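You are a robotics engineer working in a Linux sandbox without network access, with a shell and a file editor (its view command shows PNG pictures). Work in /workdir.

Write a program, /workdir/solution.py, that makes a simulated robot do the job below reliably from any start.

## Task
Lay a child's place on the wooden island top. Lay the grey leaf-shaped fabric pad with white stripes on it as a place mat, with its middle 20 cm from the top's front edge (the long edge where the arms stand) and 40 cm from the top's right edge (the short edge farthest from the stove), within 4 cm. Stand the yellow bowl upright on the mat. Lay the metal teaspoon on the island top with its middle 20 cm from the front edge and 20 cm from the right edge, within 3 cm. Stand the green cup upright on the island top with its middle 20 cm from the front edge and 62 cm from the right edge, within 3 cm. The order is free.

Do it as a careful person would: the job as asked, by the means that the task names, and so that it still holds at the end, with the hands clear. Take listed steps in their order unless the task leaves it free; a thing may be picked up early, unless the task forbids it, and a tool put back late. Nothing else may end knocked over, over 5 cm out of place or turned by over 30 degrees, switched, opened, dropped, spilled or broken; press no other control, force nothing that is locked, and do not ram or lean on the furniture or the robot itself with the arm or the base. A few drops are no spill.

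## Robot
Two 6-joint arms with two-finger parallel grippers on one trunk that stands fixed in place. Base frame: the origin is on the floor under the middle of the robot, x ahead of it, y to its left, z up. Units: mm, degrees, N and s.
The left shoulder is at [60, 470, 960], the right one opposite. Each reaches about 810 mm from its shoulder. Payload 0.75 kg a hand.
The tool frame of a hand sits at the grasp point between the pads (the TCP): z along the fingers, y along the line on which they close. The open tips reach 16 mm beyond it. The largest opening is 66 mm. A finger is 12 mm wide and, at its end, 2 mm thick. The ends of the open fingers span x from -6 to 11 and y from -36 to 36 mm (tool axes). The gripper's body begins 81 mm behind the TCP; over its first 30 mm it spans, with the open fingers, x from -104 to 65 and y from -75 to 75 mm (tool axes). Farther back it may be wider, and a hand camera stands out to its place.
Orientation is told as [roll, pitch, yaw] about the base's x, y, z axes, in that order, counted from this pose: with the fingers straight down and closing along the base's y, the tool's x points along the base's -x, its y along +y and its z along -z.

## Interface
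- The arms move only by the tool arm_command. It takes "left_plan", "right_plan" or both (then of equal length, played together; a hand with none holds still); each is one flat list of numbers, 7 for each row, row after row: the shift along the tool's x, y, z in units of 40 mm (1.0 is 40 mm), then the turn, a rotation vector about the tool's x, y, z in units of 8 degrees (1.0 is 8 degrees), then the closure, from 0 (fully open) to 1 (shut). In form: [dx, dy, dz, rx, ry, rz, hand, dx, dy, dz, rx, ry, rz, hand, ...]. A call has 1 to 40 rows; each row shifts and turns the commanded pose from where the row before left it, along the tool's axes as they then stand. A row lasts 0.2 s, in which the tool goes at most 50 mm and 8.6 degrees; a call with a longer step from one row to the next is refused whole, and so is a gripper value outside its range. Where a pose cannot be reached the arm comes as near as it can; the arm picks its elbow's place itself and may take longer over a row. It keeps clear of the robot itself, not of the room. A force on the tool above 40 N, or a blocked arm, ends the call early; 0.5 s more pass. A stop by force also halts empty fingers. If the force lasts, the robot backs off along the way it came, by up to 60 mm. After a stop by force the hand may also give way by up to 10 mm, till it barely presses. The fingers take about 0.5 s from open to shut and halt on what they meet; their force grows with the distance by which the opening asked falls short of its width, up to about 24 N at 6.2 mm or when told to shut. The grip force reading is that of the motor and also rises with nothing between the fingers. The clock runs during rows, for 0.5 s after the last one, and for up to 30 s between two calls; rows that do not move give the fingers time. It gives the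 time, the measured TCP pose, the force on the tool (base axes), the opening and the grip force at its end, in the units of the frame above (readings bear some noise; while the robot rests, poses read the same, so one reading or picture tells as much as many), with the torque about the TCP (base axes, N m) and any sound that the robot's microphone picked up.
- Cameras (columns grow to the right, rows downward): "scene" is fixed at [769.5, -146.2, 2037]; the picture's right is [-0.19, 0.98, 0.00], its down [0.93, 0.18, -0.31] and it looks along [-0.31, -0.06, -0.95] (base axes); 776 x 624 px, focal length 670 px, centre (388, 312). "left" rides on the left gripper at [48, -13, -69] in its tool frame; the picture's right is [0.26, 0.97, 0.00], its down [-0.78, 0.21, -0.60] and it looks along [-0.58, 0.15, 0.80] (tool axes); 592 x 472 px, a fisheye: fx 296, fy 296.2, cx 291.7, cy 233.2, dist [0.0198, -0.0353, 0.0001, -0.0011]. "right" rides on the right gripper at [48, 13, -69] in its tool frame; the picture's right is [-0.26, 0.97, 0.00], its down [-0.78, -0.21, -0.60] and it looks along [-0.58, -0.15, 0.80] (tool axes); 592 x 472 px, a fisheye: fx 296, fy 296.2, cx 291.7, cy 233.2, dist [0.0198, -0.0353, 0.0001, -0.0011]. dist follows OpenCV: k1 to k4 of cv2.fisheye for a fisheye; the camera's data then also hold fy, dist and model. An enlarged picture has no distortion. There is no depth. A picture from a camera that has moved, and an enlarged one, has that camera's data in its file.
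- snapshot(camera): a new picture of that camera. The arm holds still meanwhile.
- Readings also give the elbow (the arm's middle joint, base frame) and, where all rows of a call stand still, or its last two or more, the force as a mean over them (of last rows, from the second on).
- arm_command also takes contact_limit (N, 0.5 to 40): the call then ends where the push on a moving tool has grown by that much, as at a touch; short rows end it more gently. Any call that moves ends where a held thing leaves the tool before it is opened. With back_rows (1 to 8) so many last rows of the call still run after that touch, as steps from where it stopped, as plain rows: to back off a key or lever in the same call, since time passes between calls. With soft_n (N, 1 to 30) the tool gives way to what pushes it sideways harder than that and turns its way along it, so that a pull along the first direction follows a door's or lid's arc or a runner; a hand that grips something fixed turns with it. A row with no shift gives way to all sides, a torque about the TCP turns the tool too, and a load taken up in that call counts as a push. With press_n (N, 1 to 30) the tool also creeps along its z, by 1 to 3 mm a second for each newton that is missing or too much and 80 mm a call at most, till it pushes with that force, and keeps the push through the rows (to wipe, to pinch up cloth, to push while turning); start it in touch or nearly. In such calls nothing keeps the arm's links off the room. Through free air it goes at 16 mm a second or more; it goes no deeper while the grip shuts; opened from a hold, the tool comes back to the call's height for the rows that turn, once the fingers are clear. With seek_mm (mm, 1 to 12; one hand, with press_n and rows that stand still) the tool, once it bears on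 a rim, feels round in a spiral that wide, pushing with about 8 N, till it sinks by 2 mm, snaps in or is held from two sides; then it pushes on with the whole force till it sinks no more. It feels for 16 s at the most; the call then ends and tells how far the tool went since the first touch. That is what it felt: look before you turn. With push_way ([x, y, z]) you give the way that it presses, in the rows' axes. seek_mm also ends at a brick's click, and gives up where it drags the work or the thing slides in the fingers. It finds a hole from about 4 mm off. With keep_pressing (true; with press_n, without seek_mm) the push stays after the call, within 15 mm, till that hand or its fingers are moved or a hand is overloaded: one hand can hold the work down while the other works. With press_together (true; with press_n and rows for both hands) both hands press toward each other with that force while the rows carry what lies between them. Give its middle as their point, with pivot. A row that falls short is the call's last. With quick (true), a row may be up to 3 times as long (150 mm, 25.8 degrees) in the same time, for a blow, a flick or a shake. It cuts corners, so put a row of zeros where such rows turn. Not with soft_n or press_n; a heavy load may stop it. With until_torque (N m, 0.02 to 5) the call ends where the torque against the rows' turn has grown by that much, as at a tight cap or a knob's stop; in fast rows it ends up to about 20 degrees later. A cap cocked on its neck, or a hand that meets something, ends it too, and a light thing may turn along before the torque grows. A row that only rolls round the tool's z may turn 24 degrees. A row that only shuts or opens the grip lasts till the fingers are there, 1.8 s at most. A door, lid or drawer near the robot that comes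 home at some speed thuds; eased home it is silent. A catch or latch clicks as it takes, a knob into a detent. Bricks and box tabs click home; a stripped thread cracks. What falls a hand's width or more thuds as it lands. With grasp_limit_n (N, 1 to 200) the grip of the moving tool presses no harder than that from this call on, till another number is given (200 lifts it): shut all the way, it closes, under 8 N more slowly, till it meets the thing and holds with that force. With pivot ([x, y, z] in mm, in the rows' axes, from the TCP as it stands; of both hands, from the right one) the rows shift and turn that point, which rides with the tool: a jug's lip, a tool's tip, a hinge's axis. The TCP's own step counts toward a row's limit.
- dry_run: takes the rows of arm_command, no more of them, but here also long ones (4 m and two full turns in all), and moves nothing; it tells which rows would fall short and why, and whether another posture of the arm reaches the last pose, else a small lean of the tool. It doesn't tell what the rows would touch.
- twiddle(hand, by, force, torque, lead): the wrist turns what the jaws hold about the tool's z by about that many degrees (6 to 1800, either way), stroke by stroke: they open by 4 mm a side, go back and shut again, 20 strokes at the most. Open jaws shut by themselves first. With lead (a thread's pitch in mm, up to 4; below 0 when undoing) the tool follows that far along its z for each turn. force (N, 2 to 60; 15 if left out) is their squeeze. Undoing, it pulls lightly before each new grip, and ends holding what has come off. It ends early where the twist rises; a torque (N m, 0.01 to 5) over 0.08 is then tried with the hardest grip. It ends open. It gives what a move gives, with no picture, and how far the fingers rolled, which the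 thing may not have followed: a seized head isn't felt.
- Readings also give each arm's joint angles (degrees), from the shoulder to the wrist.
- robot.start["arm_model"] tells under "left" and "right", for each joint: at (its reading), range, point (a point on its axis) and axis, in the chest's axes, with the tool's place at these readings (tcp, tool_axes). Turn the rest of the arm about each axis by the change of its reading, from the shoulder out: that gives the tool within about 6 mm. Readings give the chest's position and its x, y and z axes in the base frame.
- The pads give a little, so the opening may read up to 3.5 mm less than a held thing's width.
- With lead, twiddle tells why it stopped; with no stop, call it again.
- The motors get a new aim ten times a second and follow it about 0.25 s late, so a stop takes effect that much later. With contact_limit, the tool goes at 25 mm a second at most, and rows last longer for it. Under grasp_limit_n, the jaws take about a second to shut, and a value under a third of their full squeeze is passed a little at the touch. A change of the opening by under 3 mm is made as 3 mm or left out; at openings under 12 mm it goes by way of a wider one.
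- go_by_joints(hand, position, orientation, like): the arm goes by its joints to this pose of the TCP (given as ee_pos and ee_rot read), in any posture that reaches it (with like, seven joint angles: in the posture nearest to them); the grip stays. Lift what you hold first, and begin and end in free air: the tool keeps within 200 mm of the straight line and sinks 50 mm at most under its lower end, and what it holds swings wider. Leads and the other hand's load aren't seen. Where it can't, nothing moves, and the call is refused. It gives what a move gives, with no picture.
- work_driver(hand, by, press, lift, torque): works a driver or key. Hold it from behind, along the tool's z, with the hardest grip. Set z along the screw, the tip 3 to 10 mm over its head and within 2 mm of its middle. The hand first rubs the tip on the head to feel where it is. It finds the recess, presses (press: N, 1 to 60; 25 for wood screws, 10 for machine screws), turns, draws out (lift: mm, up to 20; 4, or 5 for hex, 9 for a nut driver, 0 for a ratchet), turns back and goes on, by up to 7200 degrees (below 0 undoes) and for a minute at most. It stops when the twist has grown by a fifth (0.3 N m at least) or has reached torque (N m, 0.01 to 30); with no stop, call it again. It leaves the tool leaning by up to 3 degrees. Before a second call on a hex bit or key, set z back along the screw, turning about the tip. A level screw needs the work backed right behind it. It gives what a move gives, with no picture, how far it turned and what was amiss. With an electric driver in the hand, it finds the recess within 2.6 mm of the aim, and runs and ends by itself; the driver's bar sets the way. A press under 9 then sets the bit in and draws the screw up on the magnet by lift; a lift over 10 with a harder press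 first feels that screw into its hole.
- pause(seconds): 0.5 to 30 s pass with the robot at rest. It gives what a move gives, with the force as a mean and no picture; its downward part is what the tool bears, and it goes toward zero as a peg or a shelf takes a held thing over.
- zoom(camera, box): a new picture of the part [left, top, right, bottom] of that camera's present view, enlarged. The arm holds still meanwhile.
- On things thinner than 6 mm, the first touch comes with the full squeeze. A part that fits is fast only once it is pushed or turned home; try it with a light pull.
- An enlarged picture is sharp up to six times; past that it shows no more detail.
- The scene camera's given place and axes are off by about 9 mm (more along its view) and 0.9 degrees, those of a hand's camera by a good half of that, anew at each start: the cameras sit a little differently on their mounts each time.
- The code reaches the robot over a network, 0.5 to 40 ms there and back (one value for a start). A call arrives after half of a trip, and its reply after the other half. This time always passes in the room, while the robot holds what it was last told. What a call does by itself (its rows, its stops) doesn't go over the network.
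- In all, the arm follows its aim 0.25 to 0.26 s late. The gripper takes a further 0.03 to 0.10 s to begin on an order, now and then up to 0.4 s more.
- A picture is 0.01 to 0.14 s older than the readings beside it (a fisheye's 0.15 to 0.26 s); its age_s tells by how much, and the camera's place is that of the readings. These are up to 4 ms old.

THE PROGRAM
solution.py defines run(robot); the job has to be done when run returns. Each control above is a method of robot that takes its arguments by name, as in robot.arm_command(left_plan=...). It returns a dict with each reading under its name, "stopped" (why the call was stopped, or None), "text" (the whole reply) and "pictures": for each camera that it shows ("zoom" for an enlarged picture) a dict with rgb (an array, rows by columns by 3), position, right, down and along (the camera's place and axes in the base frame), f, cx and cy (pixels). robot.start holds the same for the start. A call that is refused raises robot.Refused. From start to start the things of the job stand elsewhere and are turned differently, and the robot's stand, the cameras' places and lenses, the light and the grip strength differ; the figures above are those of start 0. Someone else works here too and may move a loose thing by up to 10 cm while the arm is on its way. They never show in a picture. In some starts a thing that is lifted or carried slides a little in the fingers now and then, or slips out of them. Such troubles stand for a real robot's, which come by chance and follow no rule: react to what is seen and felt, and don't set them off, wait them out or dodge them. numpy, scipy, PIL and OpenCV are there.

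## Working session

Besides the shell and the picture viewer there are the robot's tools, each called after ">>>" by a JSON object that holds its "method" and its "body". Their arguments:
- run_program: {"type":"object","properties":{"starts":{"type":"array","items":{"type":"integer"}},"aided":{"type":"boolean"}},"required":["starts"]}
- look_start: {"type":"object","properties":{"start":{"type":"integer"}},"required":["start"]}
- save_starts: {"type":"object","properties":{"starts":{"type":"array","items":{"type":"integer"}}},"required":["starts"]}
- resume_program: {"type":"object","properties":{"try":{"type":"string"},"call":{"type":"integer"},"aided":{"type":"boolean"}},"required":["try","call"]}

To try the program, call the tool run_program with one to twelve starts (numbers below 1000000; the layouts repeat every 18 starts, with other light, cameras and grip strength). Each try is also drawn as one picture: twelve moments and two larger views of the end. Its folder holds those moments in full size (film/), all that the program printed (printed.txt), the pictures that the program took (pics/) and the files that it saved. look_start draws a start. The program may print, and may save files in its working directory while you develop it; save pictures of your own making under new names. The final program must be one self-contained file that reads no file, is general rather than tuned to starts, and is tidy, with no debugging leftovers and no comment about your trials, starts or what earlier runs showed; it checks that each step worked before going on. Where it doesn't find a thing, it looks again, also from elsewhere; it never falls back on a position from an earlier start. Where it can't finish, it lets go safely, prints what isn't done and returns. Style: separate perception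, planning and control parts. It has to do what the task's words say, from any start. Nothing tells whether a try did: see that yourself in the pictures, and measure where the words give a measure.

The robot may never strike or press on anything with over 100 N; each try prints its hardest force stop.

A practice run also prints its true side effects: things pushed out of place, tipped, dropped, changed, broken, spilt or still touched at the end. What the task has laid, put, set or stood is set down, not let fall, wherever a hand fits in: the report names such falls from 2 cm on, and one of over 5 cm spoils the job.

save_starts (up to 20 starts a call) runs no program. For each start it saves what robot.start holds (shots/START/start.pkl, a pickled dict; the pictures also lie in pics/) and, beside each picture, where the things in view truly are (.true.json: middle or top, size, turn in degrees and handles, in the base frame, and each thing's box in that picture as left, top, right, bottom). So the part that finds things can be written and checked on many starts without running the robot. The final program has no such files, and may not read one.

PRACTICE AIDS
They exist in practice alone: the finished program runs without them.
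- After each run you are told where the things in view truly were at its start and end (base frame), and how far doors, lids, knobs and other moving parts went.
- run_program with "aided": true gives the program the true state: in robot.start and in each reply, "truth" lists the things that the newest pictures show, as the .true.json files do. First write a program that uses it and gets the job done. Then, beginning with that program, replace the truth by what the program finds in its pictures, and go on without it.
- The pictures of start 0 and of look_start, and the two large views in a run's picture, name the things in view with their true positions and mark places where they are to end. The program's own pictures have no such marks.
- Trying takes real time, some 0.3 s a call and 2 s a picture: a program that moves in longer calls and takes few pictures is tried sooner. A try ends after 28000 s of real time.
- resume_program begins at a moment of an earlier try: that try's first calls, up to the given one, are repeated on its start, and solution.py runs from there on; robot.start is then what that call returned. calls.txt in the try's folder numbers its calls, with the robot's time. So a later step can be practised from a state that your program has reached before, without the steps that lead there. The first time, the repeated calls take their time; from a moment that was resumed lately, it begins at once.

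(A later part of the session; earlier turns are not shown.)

View /workdir/tmp/z.png

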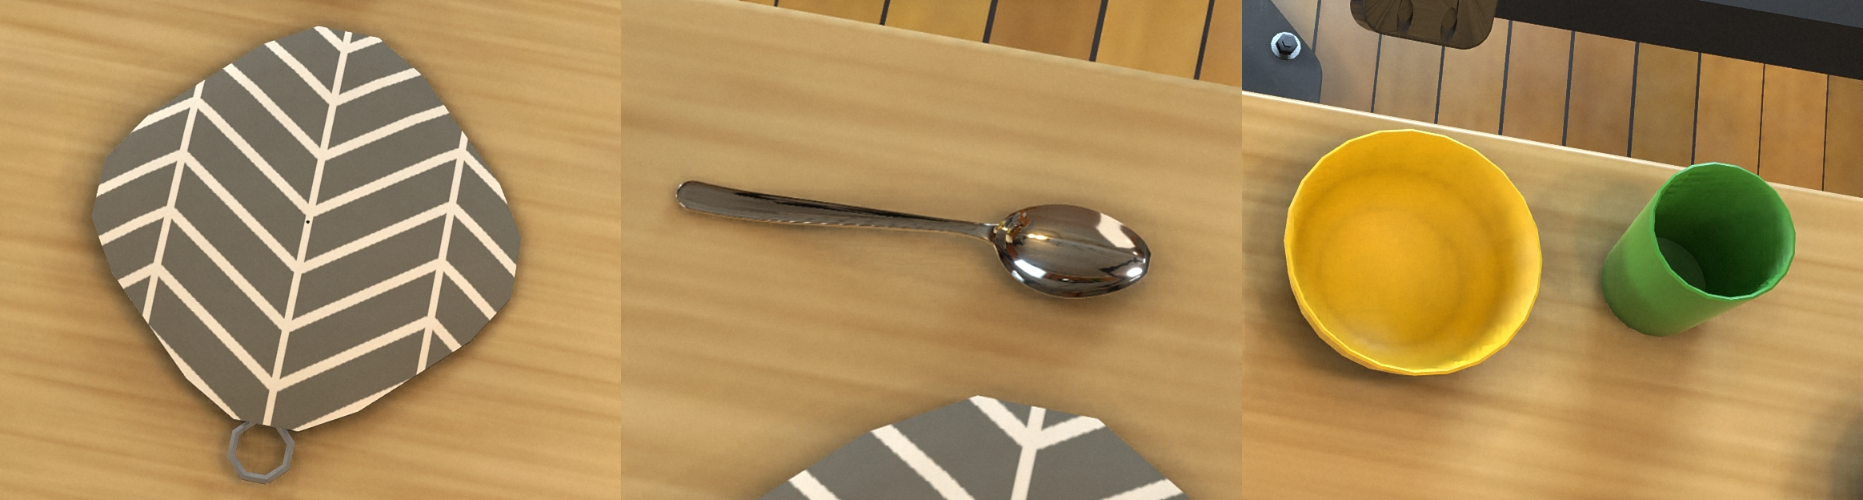

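View /workdir/runs/002_start0/film.png

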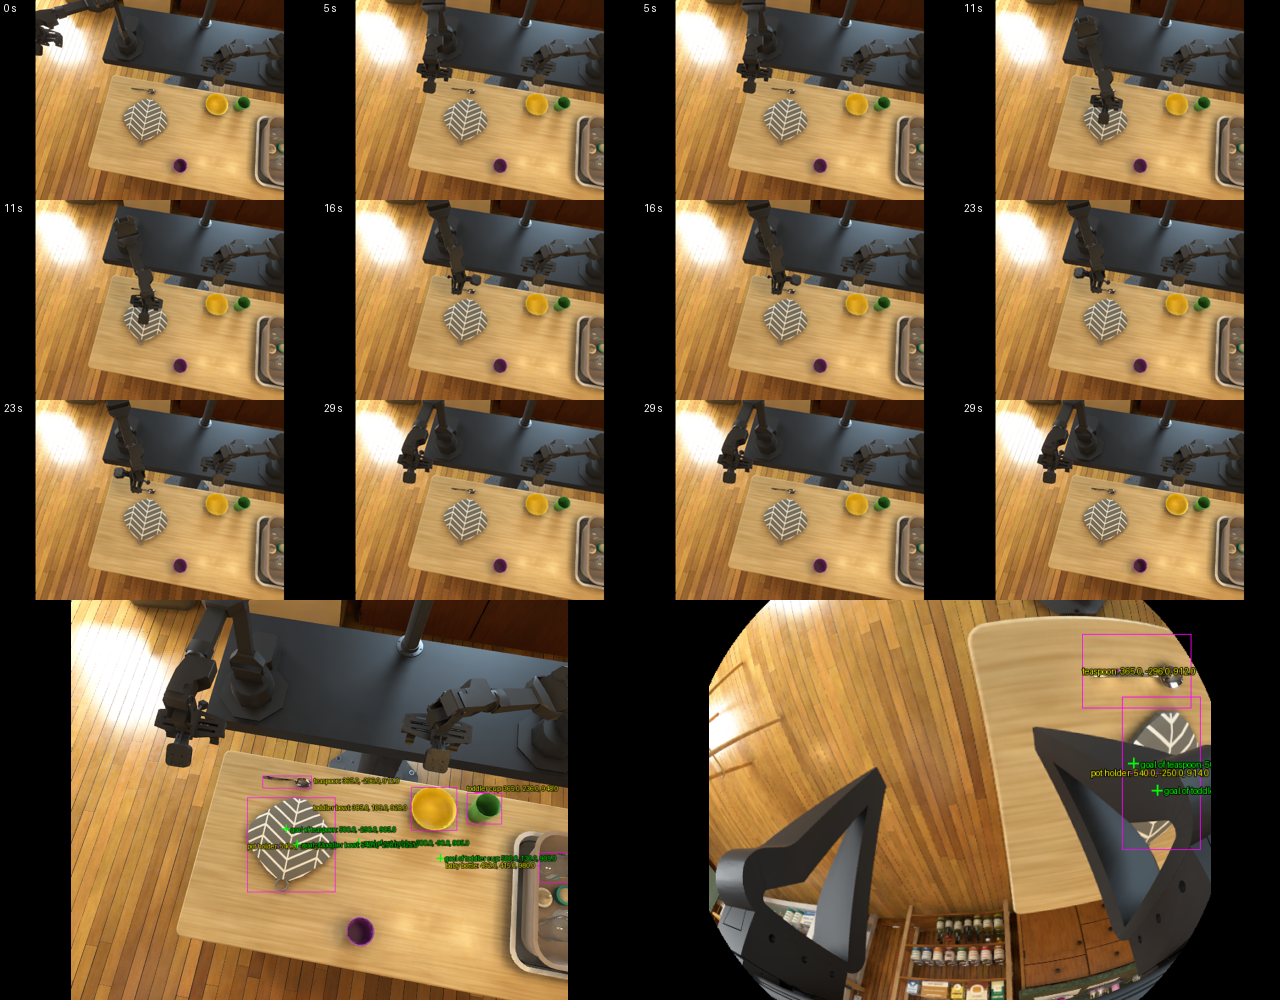

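```bash
cd /workdir; mkdir -p dev; cat > dev/xlib.py <<'EOF'
import numpy as np, pickle, os, time
from scipy.spatial.transform import Rotation as Rot
R0=np.diag([-1.,1,-1])
def rot(rpy): return Rot.from_euler('xyz',rpy,degrees=True).as_matrix()@R0
def rows(p,R,p1,R1,g,step=30,dstep=7):
    rv=Rot.from_matrix(R.T@R1).as_rotvec()
    n=int(max(1,np.ceil(np.linalg.norm(p1-p)/step),np.ceil(np.degrees(np.linalg.norm(rv))/dstep)))
    out=[]
    for i in range(n):
        Ri=R@Rot.from_rotvec(rv*i/n).as_matrix()
        out+=list(Ri.T@(p1-p)/n/40)+list(np.degrees(rv)/n/8)+[g]
    return [float(x) for x in out]
LOG=[]
class A:
    def __init__(s,robot,h):
        s.robot=robot;s.h=h;s.r=robot.start;s.p=np.array(s.r[h+'_ee_pos']);s.R=rot(s.r[h+'_ee_rot']);s.g=0
    def show(s,tag):
        r=s.r;h=s.h
        print(tag,'t',r['time_s'],'cmd',s.p.round(1),r[h+'_ee_pos'],r[h+'_ee_rot'],'F',r.get(h+'_mean force',r[h+'_force']),'w',r[h+'_gripper_width'],r[h+'_finger_force'],r['stopped'] or '')
        LOG.append((tag,h,s.p.copy(),s.R.copy(),r))
    def go(s,p,rpy=None,g=None,step=30,still=2,tag='go',**kw):
        p1=np.array(p,float);R1=s.R if rpy is None else rot(rpy)
        if g is not None: s.g=g
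        s.r=s.robot.arm_command(**{s.h+'_plan':rows(s.p,s.R,p1,R1,s.g,step)+[0,0,0,0,0,0,s.g]*still},**kw)
        s.p,s.R=p1,R1; s.show(tag); return s.r
    def grip(s,g,**kw):
        s.g=g; s.r=s.robot.arm_command(**{s.h+'_plan':[0,0,0,0,0,0,g]},**kw); s.show('grip'); return s.r
    def snap(s,cam=None,tag='snap'):
        r=s.robot.snapshot(camera=cam or s.h); LOG.append((tag,s.h,s.p.copy(),s.R.copy(),r)); return r
def save(): pickle.dump(LOG,open('log.pkl','wb'))
def tr(r,name):
    return [t for t in r['truth'] if t['name']==name]
EOF
cat dev/xlib.py > solution.py; cat >> solution.py <<'EOF'
def run(robot):
    L=A(robot,'left');R=A(robot,'right')
    r=L.snap(); print(r.keys(), r['truth'])
    # side views of bowl and cup
    L.go([300,100,1060],[0,0,0]);L.snap()
    L.go([340,100,1020],[0,0,0]);L.snap()
    L.go([340,220,1060],[0,0,0]);L.snap()
    L.go([270,170,1020],[0,-20,0]);L.snap()
    L.go([250,170,930],[0,-30,0]);L.snap()
    L.grip(.5);L.snap()
    L.grip(1);L.snap()
    L.go([250,170,1100],[0,0,0],g=0)
    L.go([220,400,1130],[0,0,0])
    # touch the table with the right hand
    R.go([400,-430,1100],[0,0,0],g=1)
    R.go([400,-430,960]);R.snap()
    for z in range(940,895,-4): R.go([400,-430,z])
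    R.go([400,-430,950])
    r=R.go([400,-430,900],step=3,still=0,contact_limit=5);print(r['text'])
    for i in range(2):
        R.r=robot.arm_command(right_plan=[0,0,0,0,0,0,1]*3);R.show('zero')
    R.r=robot.arm_command(right_plan=[0,0,-1,0,0,0,1]+[0,0,0,0,0,0,1]*3);R.show('up40')
    R.p=np.array(R.r['right_ee_pos']);R.R=rot(R.r['right_ee_rot'])
    R.go([520,-290,990],[0,0,0],g=0);R.snap()
    R.go([520,-290,955])
    for z in range(945,920,-4): R.go([520,-290,z])
    R.snap()
    R.go([480,-130,925],step=10);R.snap()
    R.go([480,-130,990]);r=R.snap('scene');print(tr(r,'pot holder'))
    save()
EOF
```

```text
(no output)
```

>>> {"method": "run_program", "body": {"starts": [0], "aided": true}}

```text
start 0: the program ran to its end; ended at 56 s after 52 calls; force stops 1, the hardest at 45 N; side effects: none; picture: runs/003_start0/film.png
truly, at the start (base frame, mm): pot holder middle [540.0, -250.0, 914.0], turned 90.0 degrees; island top top [560.0, -90.0, 905.0], turned 90.0 degrees; toddler bowl middle [385.0, 109.0, 928.0], turned 81.0 degrees; teaspoon middle [365.0, -296.0, 912.0], turned 90.0 degrees; toddler cup middle [365.0, 236.0, 948.0], turned -44.0 degrees; baby bottle middle [492.0, 415.0, 980.0], turned -30.0 degrees
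truly, at the end (base frame, mm): pot holder middle [502.0, -94.0, 914.0], turned 89.0 degrees; island top top [560.0, -90.0, 905.0], turned 90.0 degrees; toddler bowl middle [385.0, 109.0, 928.0], turned 81.0 degrees; teaspoon middle [365.0, -296.0, 912.0], turned 90.0 degrees; toddler cup middle [365.0, 236.0, 948.0], turned -44.0 degrees; toddler cup middle [730.0, -40.0, 948.0], turned 90.0 degrees; baby bottle middle [492.0, 415.0, 980.0], turned -30.0 degrees; bottle teat ring middle [547.0, 467.0, 940.0], turned 90.0 degrees; bottle teat ring middle [563.0, 408.0, 940.0], turned 90.0 degrees; bottle basin middle [575.0, 470.0, 971.0], turned -180.0 degrees; collapsible tub middle [575.0, 470.0, 930.0], turned -180.0 degrees; bottle cover middle [607.0, 466.0, 936.0], turned 90.0 degrees; baby bottle middle [641.0, 414.0, 968.0], turned -90.0 degrees
que: [0.17, 0.25, 0.03]
left_gripper_width: 65.6
left_finger_force: 0.0
left_joint angles: [22.3, -32.9, 0.0, 106.6, 1.0, 106.0, 22.6]
left_elbow: [-44.0, 513.0, 1244.1]
right_ee_pos: [401.4, -432.7, 960.4]
right_ee_rot: [-1.0, -0.6, -0.2]
right_force: [8.8, 0.0, 3.4]
right_wrist_torque: [-0.13, 0.37, 0.05]
right_gripper_width: 0.0
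right_finger_force: 0.1
right_joint angles: [6.8, -0.1, 0.0, 109.6, -1.1, 70.0, 7.3]
right_elbow: [119.0, -463.0, 1260.1]
right joints allow a turn about the tool's z of: [160.0, -180.0]
chest position: [-0.2, 0.2, 959.9]
chest axes: [[1.0, 0.0, 0.0], [0.0, 1.0, 0.0], [0.0, 0.0, 1.0]]
stops so far: 1, the hardest at 45 N
stopped in row 4 (right hand): the force on the tool changed by as much as was asked; the commanded pose now lies on the row's line, as far along as the tool got
zero t 36.7 cmd [ 400. -430.  900.] [402.3, -432.7, 959.1] [-0.9, -1.0, -0.2] F [10.56, 0.79, 4.21] w 0.0 0.1 
zero t 37.8 cmd [ 400. -430.  900.] [402.3, -432.7, 959.0] [-0.9, -1.0, -0.2] F [11.36, 0.79, 4.03] w 0.0 0.1 
up40 t 39.1 cmd [ 400. -430.  900.] [400.1, -433.1, 991.2] [-1.0, -0.1, -0.3] F [-1.32, -0.84, -9.05] w 0.0 0.1 
go t 41.4 cmd [ 520. -290.  990.] [517.1, -290.0, 1002.2] [-0.3, -1.3, 0.5] F [-19.31, -8.11, -7.56] w 65.9 0.1 
go t 42.7 cmd [ 520. -290.  955.] [520.7, -288.4, 973.9] [-0.1, -1.7, 0.5] F [4.68, 1.71, 6.94] w 65.9 0.0 
go t 43.8 cmd [ 520. -290.  945.] [521.0, -288.1, 962.2] [-0.1, -1.7, 0.5] F [4.92, 1.88, 6.45] w 65.9 0.1 
go t 44.9 cmd [ 520. -290.  941.] [521.5, -287.9, 958.5] [-0.1, -1.8, 0.6] F [5.13, 1.59, 6.9] w 65.9 0.0 
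go t 46.0 cmd [ 520. -290.  937.] [522.4, -287.6, 955.0] [-0.1, -1.7, 0.5] F [4.73, 1.49, 6.55] w 65.9 0.0 
go t 47.1 cmd [ 520. -290.  933.] [522.0, -287.5, 950.4] [-0.1, -1.8, 0.4] F [5.06, 1.52, 6.79] w 65.9 0.1 
go t 48.3 cmd [ 520. -290.  929.] [522.2, -287.3, 945.6] [-0.1, -1.7, 0.5] F [4.95, 1.58, 6.76] w 65.9 0.0 
go t 49.4 cmd [ 520. -290.  925.] [522.6, -287.2, 942.6] [-0.1, -1.8, 0.5] F [5.08, 2.17, 6.65] w 65.9 0.1 
go t 50.5 cmd [ 520. -290.  921.] [522.9, -287.0, 940.9] [0.0, -1.9, 0.6] F [10.14, 3.54, 14.02] w 65.6 0.1 
go t 54.8 cmd [ 480. -130.  925.] [482.8, -131.4, 940.9] [-0.1, -1.9, 0.1] F [-19.15, -18.57, -1.62] w 65.6 0.1 
go t 56.3 cmd [ 480. -130.  990.] [477.4, -130.2, 999.1] [-0.5, -1.4, 0.2] F [-22.84, -19.11, -9.62] w 65.9 0.2 
[{'name': 'pot holder', 'centre': [502.0, -94.0, 914.0], 'size': [232.0, 18.0, 255.0], 'yaw': 89.0, 'tilt': 89, 'foot_top_z': [897.0, 932.0]}]
```

```bash
cd /workdir; grep -E '^(go|grip) ' runs/003_start0/printed.txt | head -26; cat > dev/sheet.py <<'EOF'
import sys,cv2,glob,numpy as np
def sheet(files,out,cols=4,w=480):
    ims=[]
    for f in files:
        im=cv2.imread(f) if isinstance(f,str) else f
        im=cv2.resize(im,(w,int(w*0.8)),interpolation=cv2.INTER_AREA)
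        if isinstance(f,str): cv2.putText(im,f.split('/')[-1][:-4],(5,18),0,.6,(0,0,255),2)
        ims.append(im)
    while len(ims)%cols: ims.append(ims[0]*0)
    cv2.imwrite(out,np.vstack([np.hstack(ims[i:i+cols]) for i in range(0,len(ims),cols)]))
if __name__=='__main__':
    sheet(sys.argv[4:],sys.argv[1],int(sys.argv[2]),int(sys.argv[3]))
EOF
python3 dev/sheet.py tmp/s.png 4 480 $(ls runs/003_start0/pics/*.png | grep -v 000_ | tail -n +2)
```

```text
go t 1.6 cmd [ 300.  100. 1060.] [298.7, 99.5, 1051.4] [1.0, 0.6, -0.1] F [10.24, -17.39, 5.89] w 65.9 0.0 
go t 2.9 cmd [ 340.  100. 1020.] [338.2, 100.5, 1027.8] [-0.7, -0.4, 0.1] F [0.86, -2.17, 5.88] w 65.9 0.1 
go t 4.8 cmd [ 340.  220. 1060.] [342.4, 217.1, 1054.4] [0.1, 0.6, 0.2] F [10.79, -10.56, 3.33] w 65.9 0.1 
go t 6.6 cmd [ 270.  170. 1020.] [271.0, 166.8, 1017.4] [0.4, -19.5, 0.0] F [6.47, -12.43, 3.33] w 65.9 0.2 
go t 8.3 cmd [250. 170. 930.] [250.0, 169.9, 937.2] [-1.5, -30.3, 0.9] F [0.7, -0.16, 5.26] w 65.9 0.0 
grip t 9.3 cmd [250. 170. 930.] [249.4, 169.9, 936.4] [-1.4, -30.2, 0.9] F [-0.68, 4.28, 1.58] w 33.0 0.0 
grip t 10.2 cmd [250. 170. 930.] [250.0, 170.5, 936.0] [-1.1, -30.4, 0.7] F [-0.18, 5.16, 1.5] w 0.0 18.9 
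go t 12.3 cmd [ 250.  170. 1100.] [248.3, 174.2, 1103.2] [-0.7, -0.3, 0.1] F [-6.97, 9.55, -7.9] w 65.6 0.0 
go t 14.8 cmd [ 220.  400. 1130.] [221.8, 400.1, 1128.2] [-0.9, 0.1, 0.1] F [7.52, -4.36, 6.31] w 65.6 0.1 
go t 18.1 cmd [ 400. -430. 1100.] [398.4, -431.2, 1097.1] [-0.7, 0.3, 0.0] F [-13.53, -1.66, -10.74] w 0.0 19.2 
go t 20.0 cmd [ 400. -430.  960.] [400.2, -430.7, 963.9] [-0.7, -0.3, 0.2] F [2.59, 1.23, 6.61] w 0.0 19.3 
go t 21.2 cmd [ 400. -430.  940.] [401.6, -431.3, 943.8] [-0.7, -0.3, 0.1] F [3.04, 0.61, 6.95] w 0.0 18.7 
go t 22.3 cmd [ 400. -430.  936.] [401.4, -431.2, 940.2] [-0.7, -0.2, 0.1] F [3.05, 1.19, 6.9] w 0.0 18.7 
go t 23.4 cmd [ 400. -430.  932.] [401.3, -431.3, 936.2] [-0.7, -0.3, 0.0] F [3.16, 0.12, 7.0] w 0.0 18.8 
go t 24.5 cmd [ 400. -430.  928.] [401.3, -431.4, 931.5] [-0.7, -0.3, 0.0] F [3.39, 0.35, 7.3] w 0.0 18.8 
go t 25.6 cmd [ 400. -430.  924.] [400.7, -431.3, 926.7] [-0.7, -0.3, 0.0] F [3.13, 0.18, 6.94] w 0.0 18.8 
go t 26.7 cmd [ 400. -430.  920.] [401.1, -431.2, 922.7] [-0.7, -0.3, 0.0] F [3.15, -0.06, 7.07] w 0.0 19.3 
go t 27.8 cmd [ 400. -430.  916.] [401.1, -431.3, 921.0] [-0.7, -0.3, 0.0] F [1.37, -0.23, 12.76] w 0.0 19.1 
go t 28.9 cmd [ 400. -430.  912.] [401.2, -431.4, 920.8] [-0.8, -0.6, 0.0] F [3.39, -0.94, 22.8] w 0.0 18.8 
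go t 30.0 cmd [ 400. -430.  908.] [401.3, -431.5, 920.7] [-0.8, -1.0, -0.1] F [0.17, -0.53, 30.84] w 0.0 19.5 
go t 31.1 cmd [ 400. -430.  904.] [401.4, -431.6, 920.6] [-0.8, -1.3, -0.1] F [-2.5, -1.18, 39.13] w 0.0 18.7 
go t 31.9 cmd [ 400. -430.  900.] [400.8, -432.8, 921.6] [-0.8, -1.6, 0.0] F [-0.3, 0.1, 0.5] w 0.0 0.2 stopped in row 2 (right hand): the force on the tool passed its limit at 45 N (the readings are from after the stop); the commanded pose is now the measured one
go t 33.0 cmd [ 400. -430.  896.] [402.9, -432.5, 921.4] [-0.7, -2.1, 0.0] F [1.01, -0.7, 6.15] w 0.0 0.0 
go t 34.4 cmd [ 400. -430.  950.] [399.8, -432.8, 960.4] [-1.0, -0.1, -0.2] F [-1.23, -0.76, -8.81] w 0.0 0.0 
go t 35.6 cmd [ 400. -430.  900.] [401.4, -432.7, 960.4] [-1.0, -0.6, -0.2] F [8.8, 0.0, 3.4] w 0.0 0.1 stopped in row 4 (right hand): the force on the tool changed by as much as was asked; the commanded pose now lies on the row's line, as far along as the tool got
go t 41.4 cmd [ 520. -290.  990.] [517.1, -290.0, 1002.2] [-0.3, -1.3, 0.5] F [-19.31, -8.11, -7.56] w 65.9 0.1 
```

View /workdir/tmp/s.png

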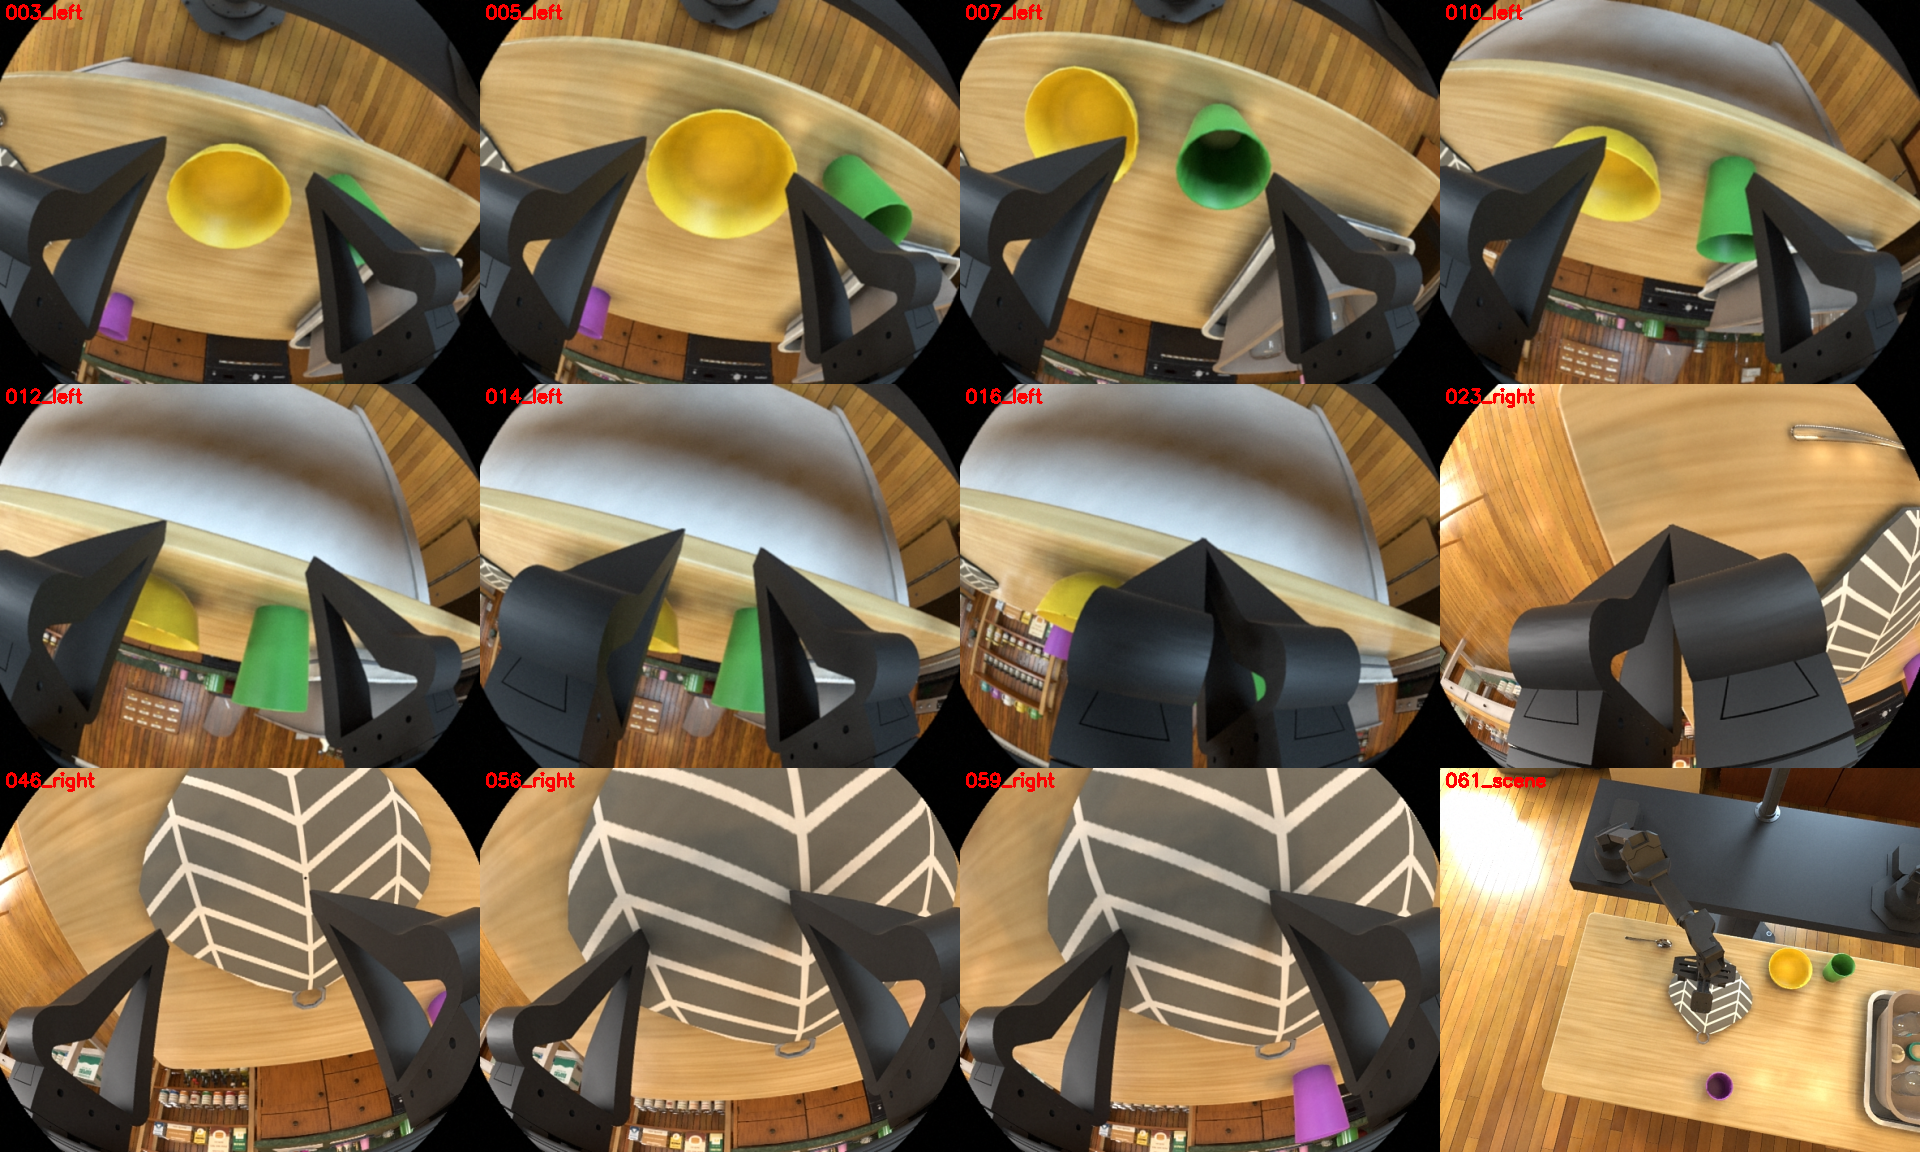

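>>> {"method": "save_starts", "body": {"starts": [18,19,20,21,22,23,24,25,26,27,28,29,30,31,32,33,34,35,36,37]}}

```text
shots/18: start.pkl, pics/000_scene.true.json, pics/000_right.true.json, pics/000_left.true.json
shots/19: start.pkl, pics/000_scene.true.json, pics/000_right.true.json, pics/000_left.true.json
shots/20: start.pkl, pics/000_scene.true.json, pics/000_right.true.json, pics/000_left.true.json
shots/21: start.pkl, pics/000_scene.true.json, pics/000_right.true.json, pics/000_left.true.json
shots/22: start.pkl, pics/000_scene.true.json, pics/000_right.true.json, pics/000_left.true.json
shots/23: start.pkl, pics/000_scene.true.json, pics/000_right.true.json, pics/000_left.true.json
shots/24: start.pkl, pics/000_scene.true.json, pics/000_right.true.json, pics/000_left.true.json
shots/25: start.pkl, pics/000_scene.true.json, pics/000_right.true.json, pics/000_left.true.json
shots/26: start.pkl, pics/000_scene.true.json, pics/000_right.true.json, pics/000_left.true.json
shots/27: start.pkl, pics/000_scene.true.json, pics/000_right.true.json, pics/000_left.true.json
shots/28: start.pkl, pics/000_scene.true.json, pics/000_right.true.json, pics/000_left.true.json
shots/29: start.pkl, pics/000_scene.true.json, pics/000_right.true.json, pics/000_left.true.json
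shots/30: start.pkl, pics/000_scene.true.json, pics/000_right.true.json, pics/000_left.true.json
shots/31: start.pkl, pics/000_scene.true.json, pics/000_right.true.json, pics/000_left.true.json
shots/32: start.pkl, pics/000_scene.true.json, pics/000_right.true.json, pics/000_left.true.json
shots/33: start.pkl, pics/000_scene.true.json, pics/000_right.true.json, pics/000_left.true.json
shots/34: start.pkl, pics/000_scene.true.json, pics/000_right.true.json, pics/000_left.true.json
shots/35: start.pkl, pics/000_scene.true.json, pics/000_right.true.json, pics/000_left.true.json
shots/36: start.pkl, pics/000_scene.true.json, pics/000_right.true.json, pics/000_left.true.json
shots/37: start.pkl, pics/000_scene.true.json, pics/000_right.true.json, pics/000_left.true.json
```

>>> {"method": "save_starts", "body": {"starts": [38,39,40,41,42,43,44,45,46,47,48,49,50,51,52,53,54,55,56,57]}}

```text
shots/38: start.pkl, pics/000_scene.true.json, pics/000_right.true.json, pics/000_left.true.json
shots/39: start.pkl, pics/000_scene.true.json, pics/000_right.true.json, pics/000_left.true.json
shots/40: start.pkl, pics/000_scene.true.json, pics/000_right.true.json, pics/000_left.true.json
shots/41: start.pkl, pics/000_scene.true.json, pics/000_right.true.json, pics/000_left.true.json
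shots/42: start.pkl, pics/000_scene.true.json, pics/000_right.true.json, pics/000_left.true.json
shots/43: start.pkl, pics/000_scene.true.json, pics/000_right.true.json, pics/000_left.true.json
shots/44: start.pkl, pics/000_scene.true.json, pics/000_right.true.json, pics/000_left.true.json
shots/45: start.pkl, pics/000_scene.true.json, pics/000_right.true.json, pics/000_left.true.json
shots/46: start.pkl, pics/000_scene.true.json, pics/000_right.true.json, pics/000_left.true.json
shots/47: start.pkl, pics/000_scene.true.json, pics/000_right.true.json, pics/000_left.true.json
shots/48: start.pkl, pics/000_scene.true.json, pics/000_right.true.json, pics/000_left.true.json
shots/49: start.pkl, pics/000_scene.true.json, pics/000_right.true.json, pics/000_left.true.json
shots/50: start.pkl, pics/000_scene.true.json, pics/000_right.true.json, pics/000_left.true.json
shots/51: start.pkl, pics/000_scene.true.json, pics/000_right.true.json, pics/000_left.true.json
shots/52: start.pkl, pics/000_scene.true.json, pics/000_right.true.json, pics/000_left.true.json
shots/53: start.pkl, pics/000_scene.true.json, pics/000_right.true.json, pics/000_left.true.json
shots/54: start.pkl, pics/000_scene.true.json, pics/000_right.true.json, pics/000_left.true.json
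shots/55: start.pkl, pics/000_scene.true.json, pics/000_right.true.json, pics/000_left.true.json
shots/56: start.pkl, pics/000_scene.true.json, pics/000_right.true.json, pics/000_left.true.json
shots/57: start.pkl, pics/000_scene.true.json, pics/000_right.true.json, pics/000_left.true.json
```

```bash
cd /workdir; cat > dev/view.py <<'EOF'
import cv2, numpy as np, pickle, json
from scipy.spatial.transform import Rotation
class View:
    def __init__(self, pic):
        self.rgb = np.ascontiguousarray(pic["rgb"])
        self.origin = np.array(pic["position"], float)
        axes = np.array([pic["right"], pic["down"], pic["along"]], float)
        u, _, vt = np.linalg.svd(axes)
        self.axes = u @ vt
        self.focal = np.array([pic["f"], pic.get("fy", pic["f"])], float)
        self.centre = np.array([pic["cx"], pic["cy"]], float)
        self.dist = np.array(pic["dist"], float) if pic.get("model") == "fisheye" else None
    def _bend(self, t):
        return t * np.polyval([*self.dist[::-1], 1.0], t * t)
    def project(self, pts):
        q = (np.asarray(pts, float) - self.origin) @ self.axes.T
        if self.dist is None:
            return q[..., :2] / np.maximum(q[..., 2:], 1e-6) * self.focal + self.centre
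        r = np.maximum(np.hypot(q[..., 0], q[..., 1]), 1e-9)
        t = np.minimum(np.arctan2(r, q[..., 2]), 1.4)
        return q[..., :2] * (self._bend(t) / r)[..., None] * self.focal + self.centre
    def rays(self, px):
        q = (np.asarray(px, float) - self.centre) / self.focal
        r = np.maximum(np.hypot(q[..., 0], q[..., 1]), 1e-9)
        if self.dist is None: t = np.arctan(r)
        else:
            grid = np.linspace(0, 1.4, 200); t = np.interp(r, self._bend(grid), grid)
        return np.concatenate([q * (np.sin(t) / r)[..., None], np.cos(t)[..., None]], -1) @ self.axes
    def on_plane(self, px, z):
        d = self.rays(px)
        return (self.origin + d * ((z - self.origin[2]) / d[..., 2:]))[..., :2]
def load(i):
    s=pickle.load(open(f'/workdir/shots/{i}/start.pkl','rb'))
    t=json.load(open(f'/workdir/shots/{i}/pics/000_scene.true.json'))['things']
    T={}
    for x in t: T.setdefault(x['name'],x)
    return s,T
def ortho(v,x0,x1,y0,y1,z,res):
    X,Y=np.meshgrid(np.arange(x0,x1,res),np.arange(y0,y1,res),indexing='ij')
    px=v.project(np.stack([X,Y,np.full_like(X,z,dtype=float)],-1)).astype(np.float32)
    return cv2.remap(v.rgb,px[...,0],px[...,1],cv2.INTER_LINEAR)
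EOF
cd dev; python3 -c "
from view import *
ims=[]
for i in range(18,58):
    s,T=load(i); v=View(s['pictures']['scene']); c=T['island top']['top']
    o=ortho(v,c[0]-330,c[0]+330,c[1]-470,c[1]+520,905,3.2)[...,::-1].copy(); cv2.putText(o,str(i),(3,15),0,.5,(0,0,255),2); ims.append(o)
    if i<22 or i in(36,37): print(i,[(k,x.get('centre')) for k,x in T.items()][:5],v.origin)
ims=ims[:36]
cv2.imwrite('../tmp/s.png',np.vstack([np.hstack(ims[i:i+6]) for i in range(0,36,6)]))
"
```

```text
18 [('pot holder', [540.0, -250.0, 914.0]), ('island top', None), ('toddler bowl', [385.0, 109.0, 928.0]), ('teaspoon', [365.0, -296.0, 912.0]), ('toddler cup', [365.0, 236.0, 948.0])] [ 700.5  -56.3 1957.4]
19 [('pot holder', [540.0, -200.0, 914.0]), ('island top', None), ('toddler bowl', [476.0, 158.0, 928.0]), ('teaspoon', [332.0, -256.0, 912.0]), ('toddler cup', [529.0, 298.0, 948.0])] [ 452.8 -247.4 2071.7]
20 [('pot holder', [490.0, -250.0, 914.0]), ('island top', None), ('toddler bowl', [464.0, 144.0, 928.0]), ('teaspoon', [332.0, -355.0, 912.0]), ('toddler cup', [296.0, 247.0, 948.0])] [ 562.8 -178.2 1970. ]
21 [('pot holder', [490.0, -200.0, 914.0]), ('island top', None), ('toddler bowl', [323.0, 189.0, 928.0]), ('teaspoon', [289.0, -389.0, 912.0]), ('toddler cup', [487.0, 259.0, 948.0])] [ 713.2 -462.9 1974.9]
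36 [('pot holder', [540.0, -250.0, 914.0]), ('island top', None), ('toddler bowl', [385.0, 109.0, 928.0]), ('teaspoon', [365.0, -296.0, 912.0]), ('toddler cup', [365.0, 236.0, 948.0])] [ 415.1  203.3 1924.3]
37 [('pot holder', [540.0, -200.0, 914.0]), ('island top', None), ('toddler bowl', [476.0, 158.0, 928.0]), ('teaspoon', [332.0, -256.0, 912.0]), ('toddler cup', [529.0, 298.0, 948.0])] [ 865.4 -225.3 2011.9]
```

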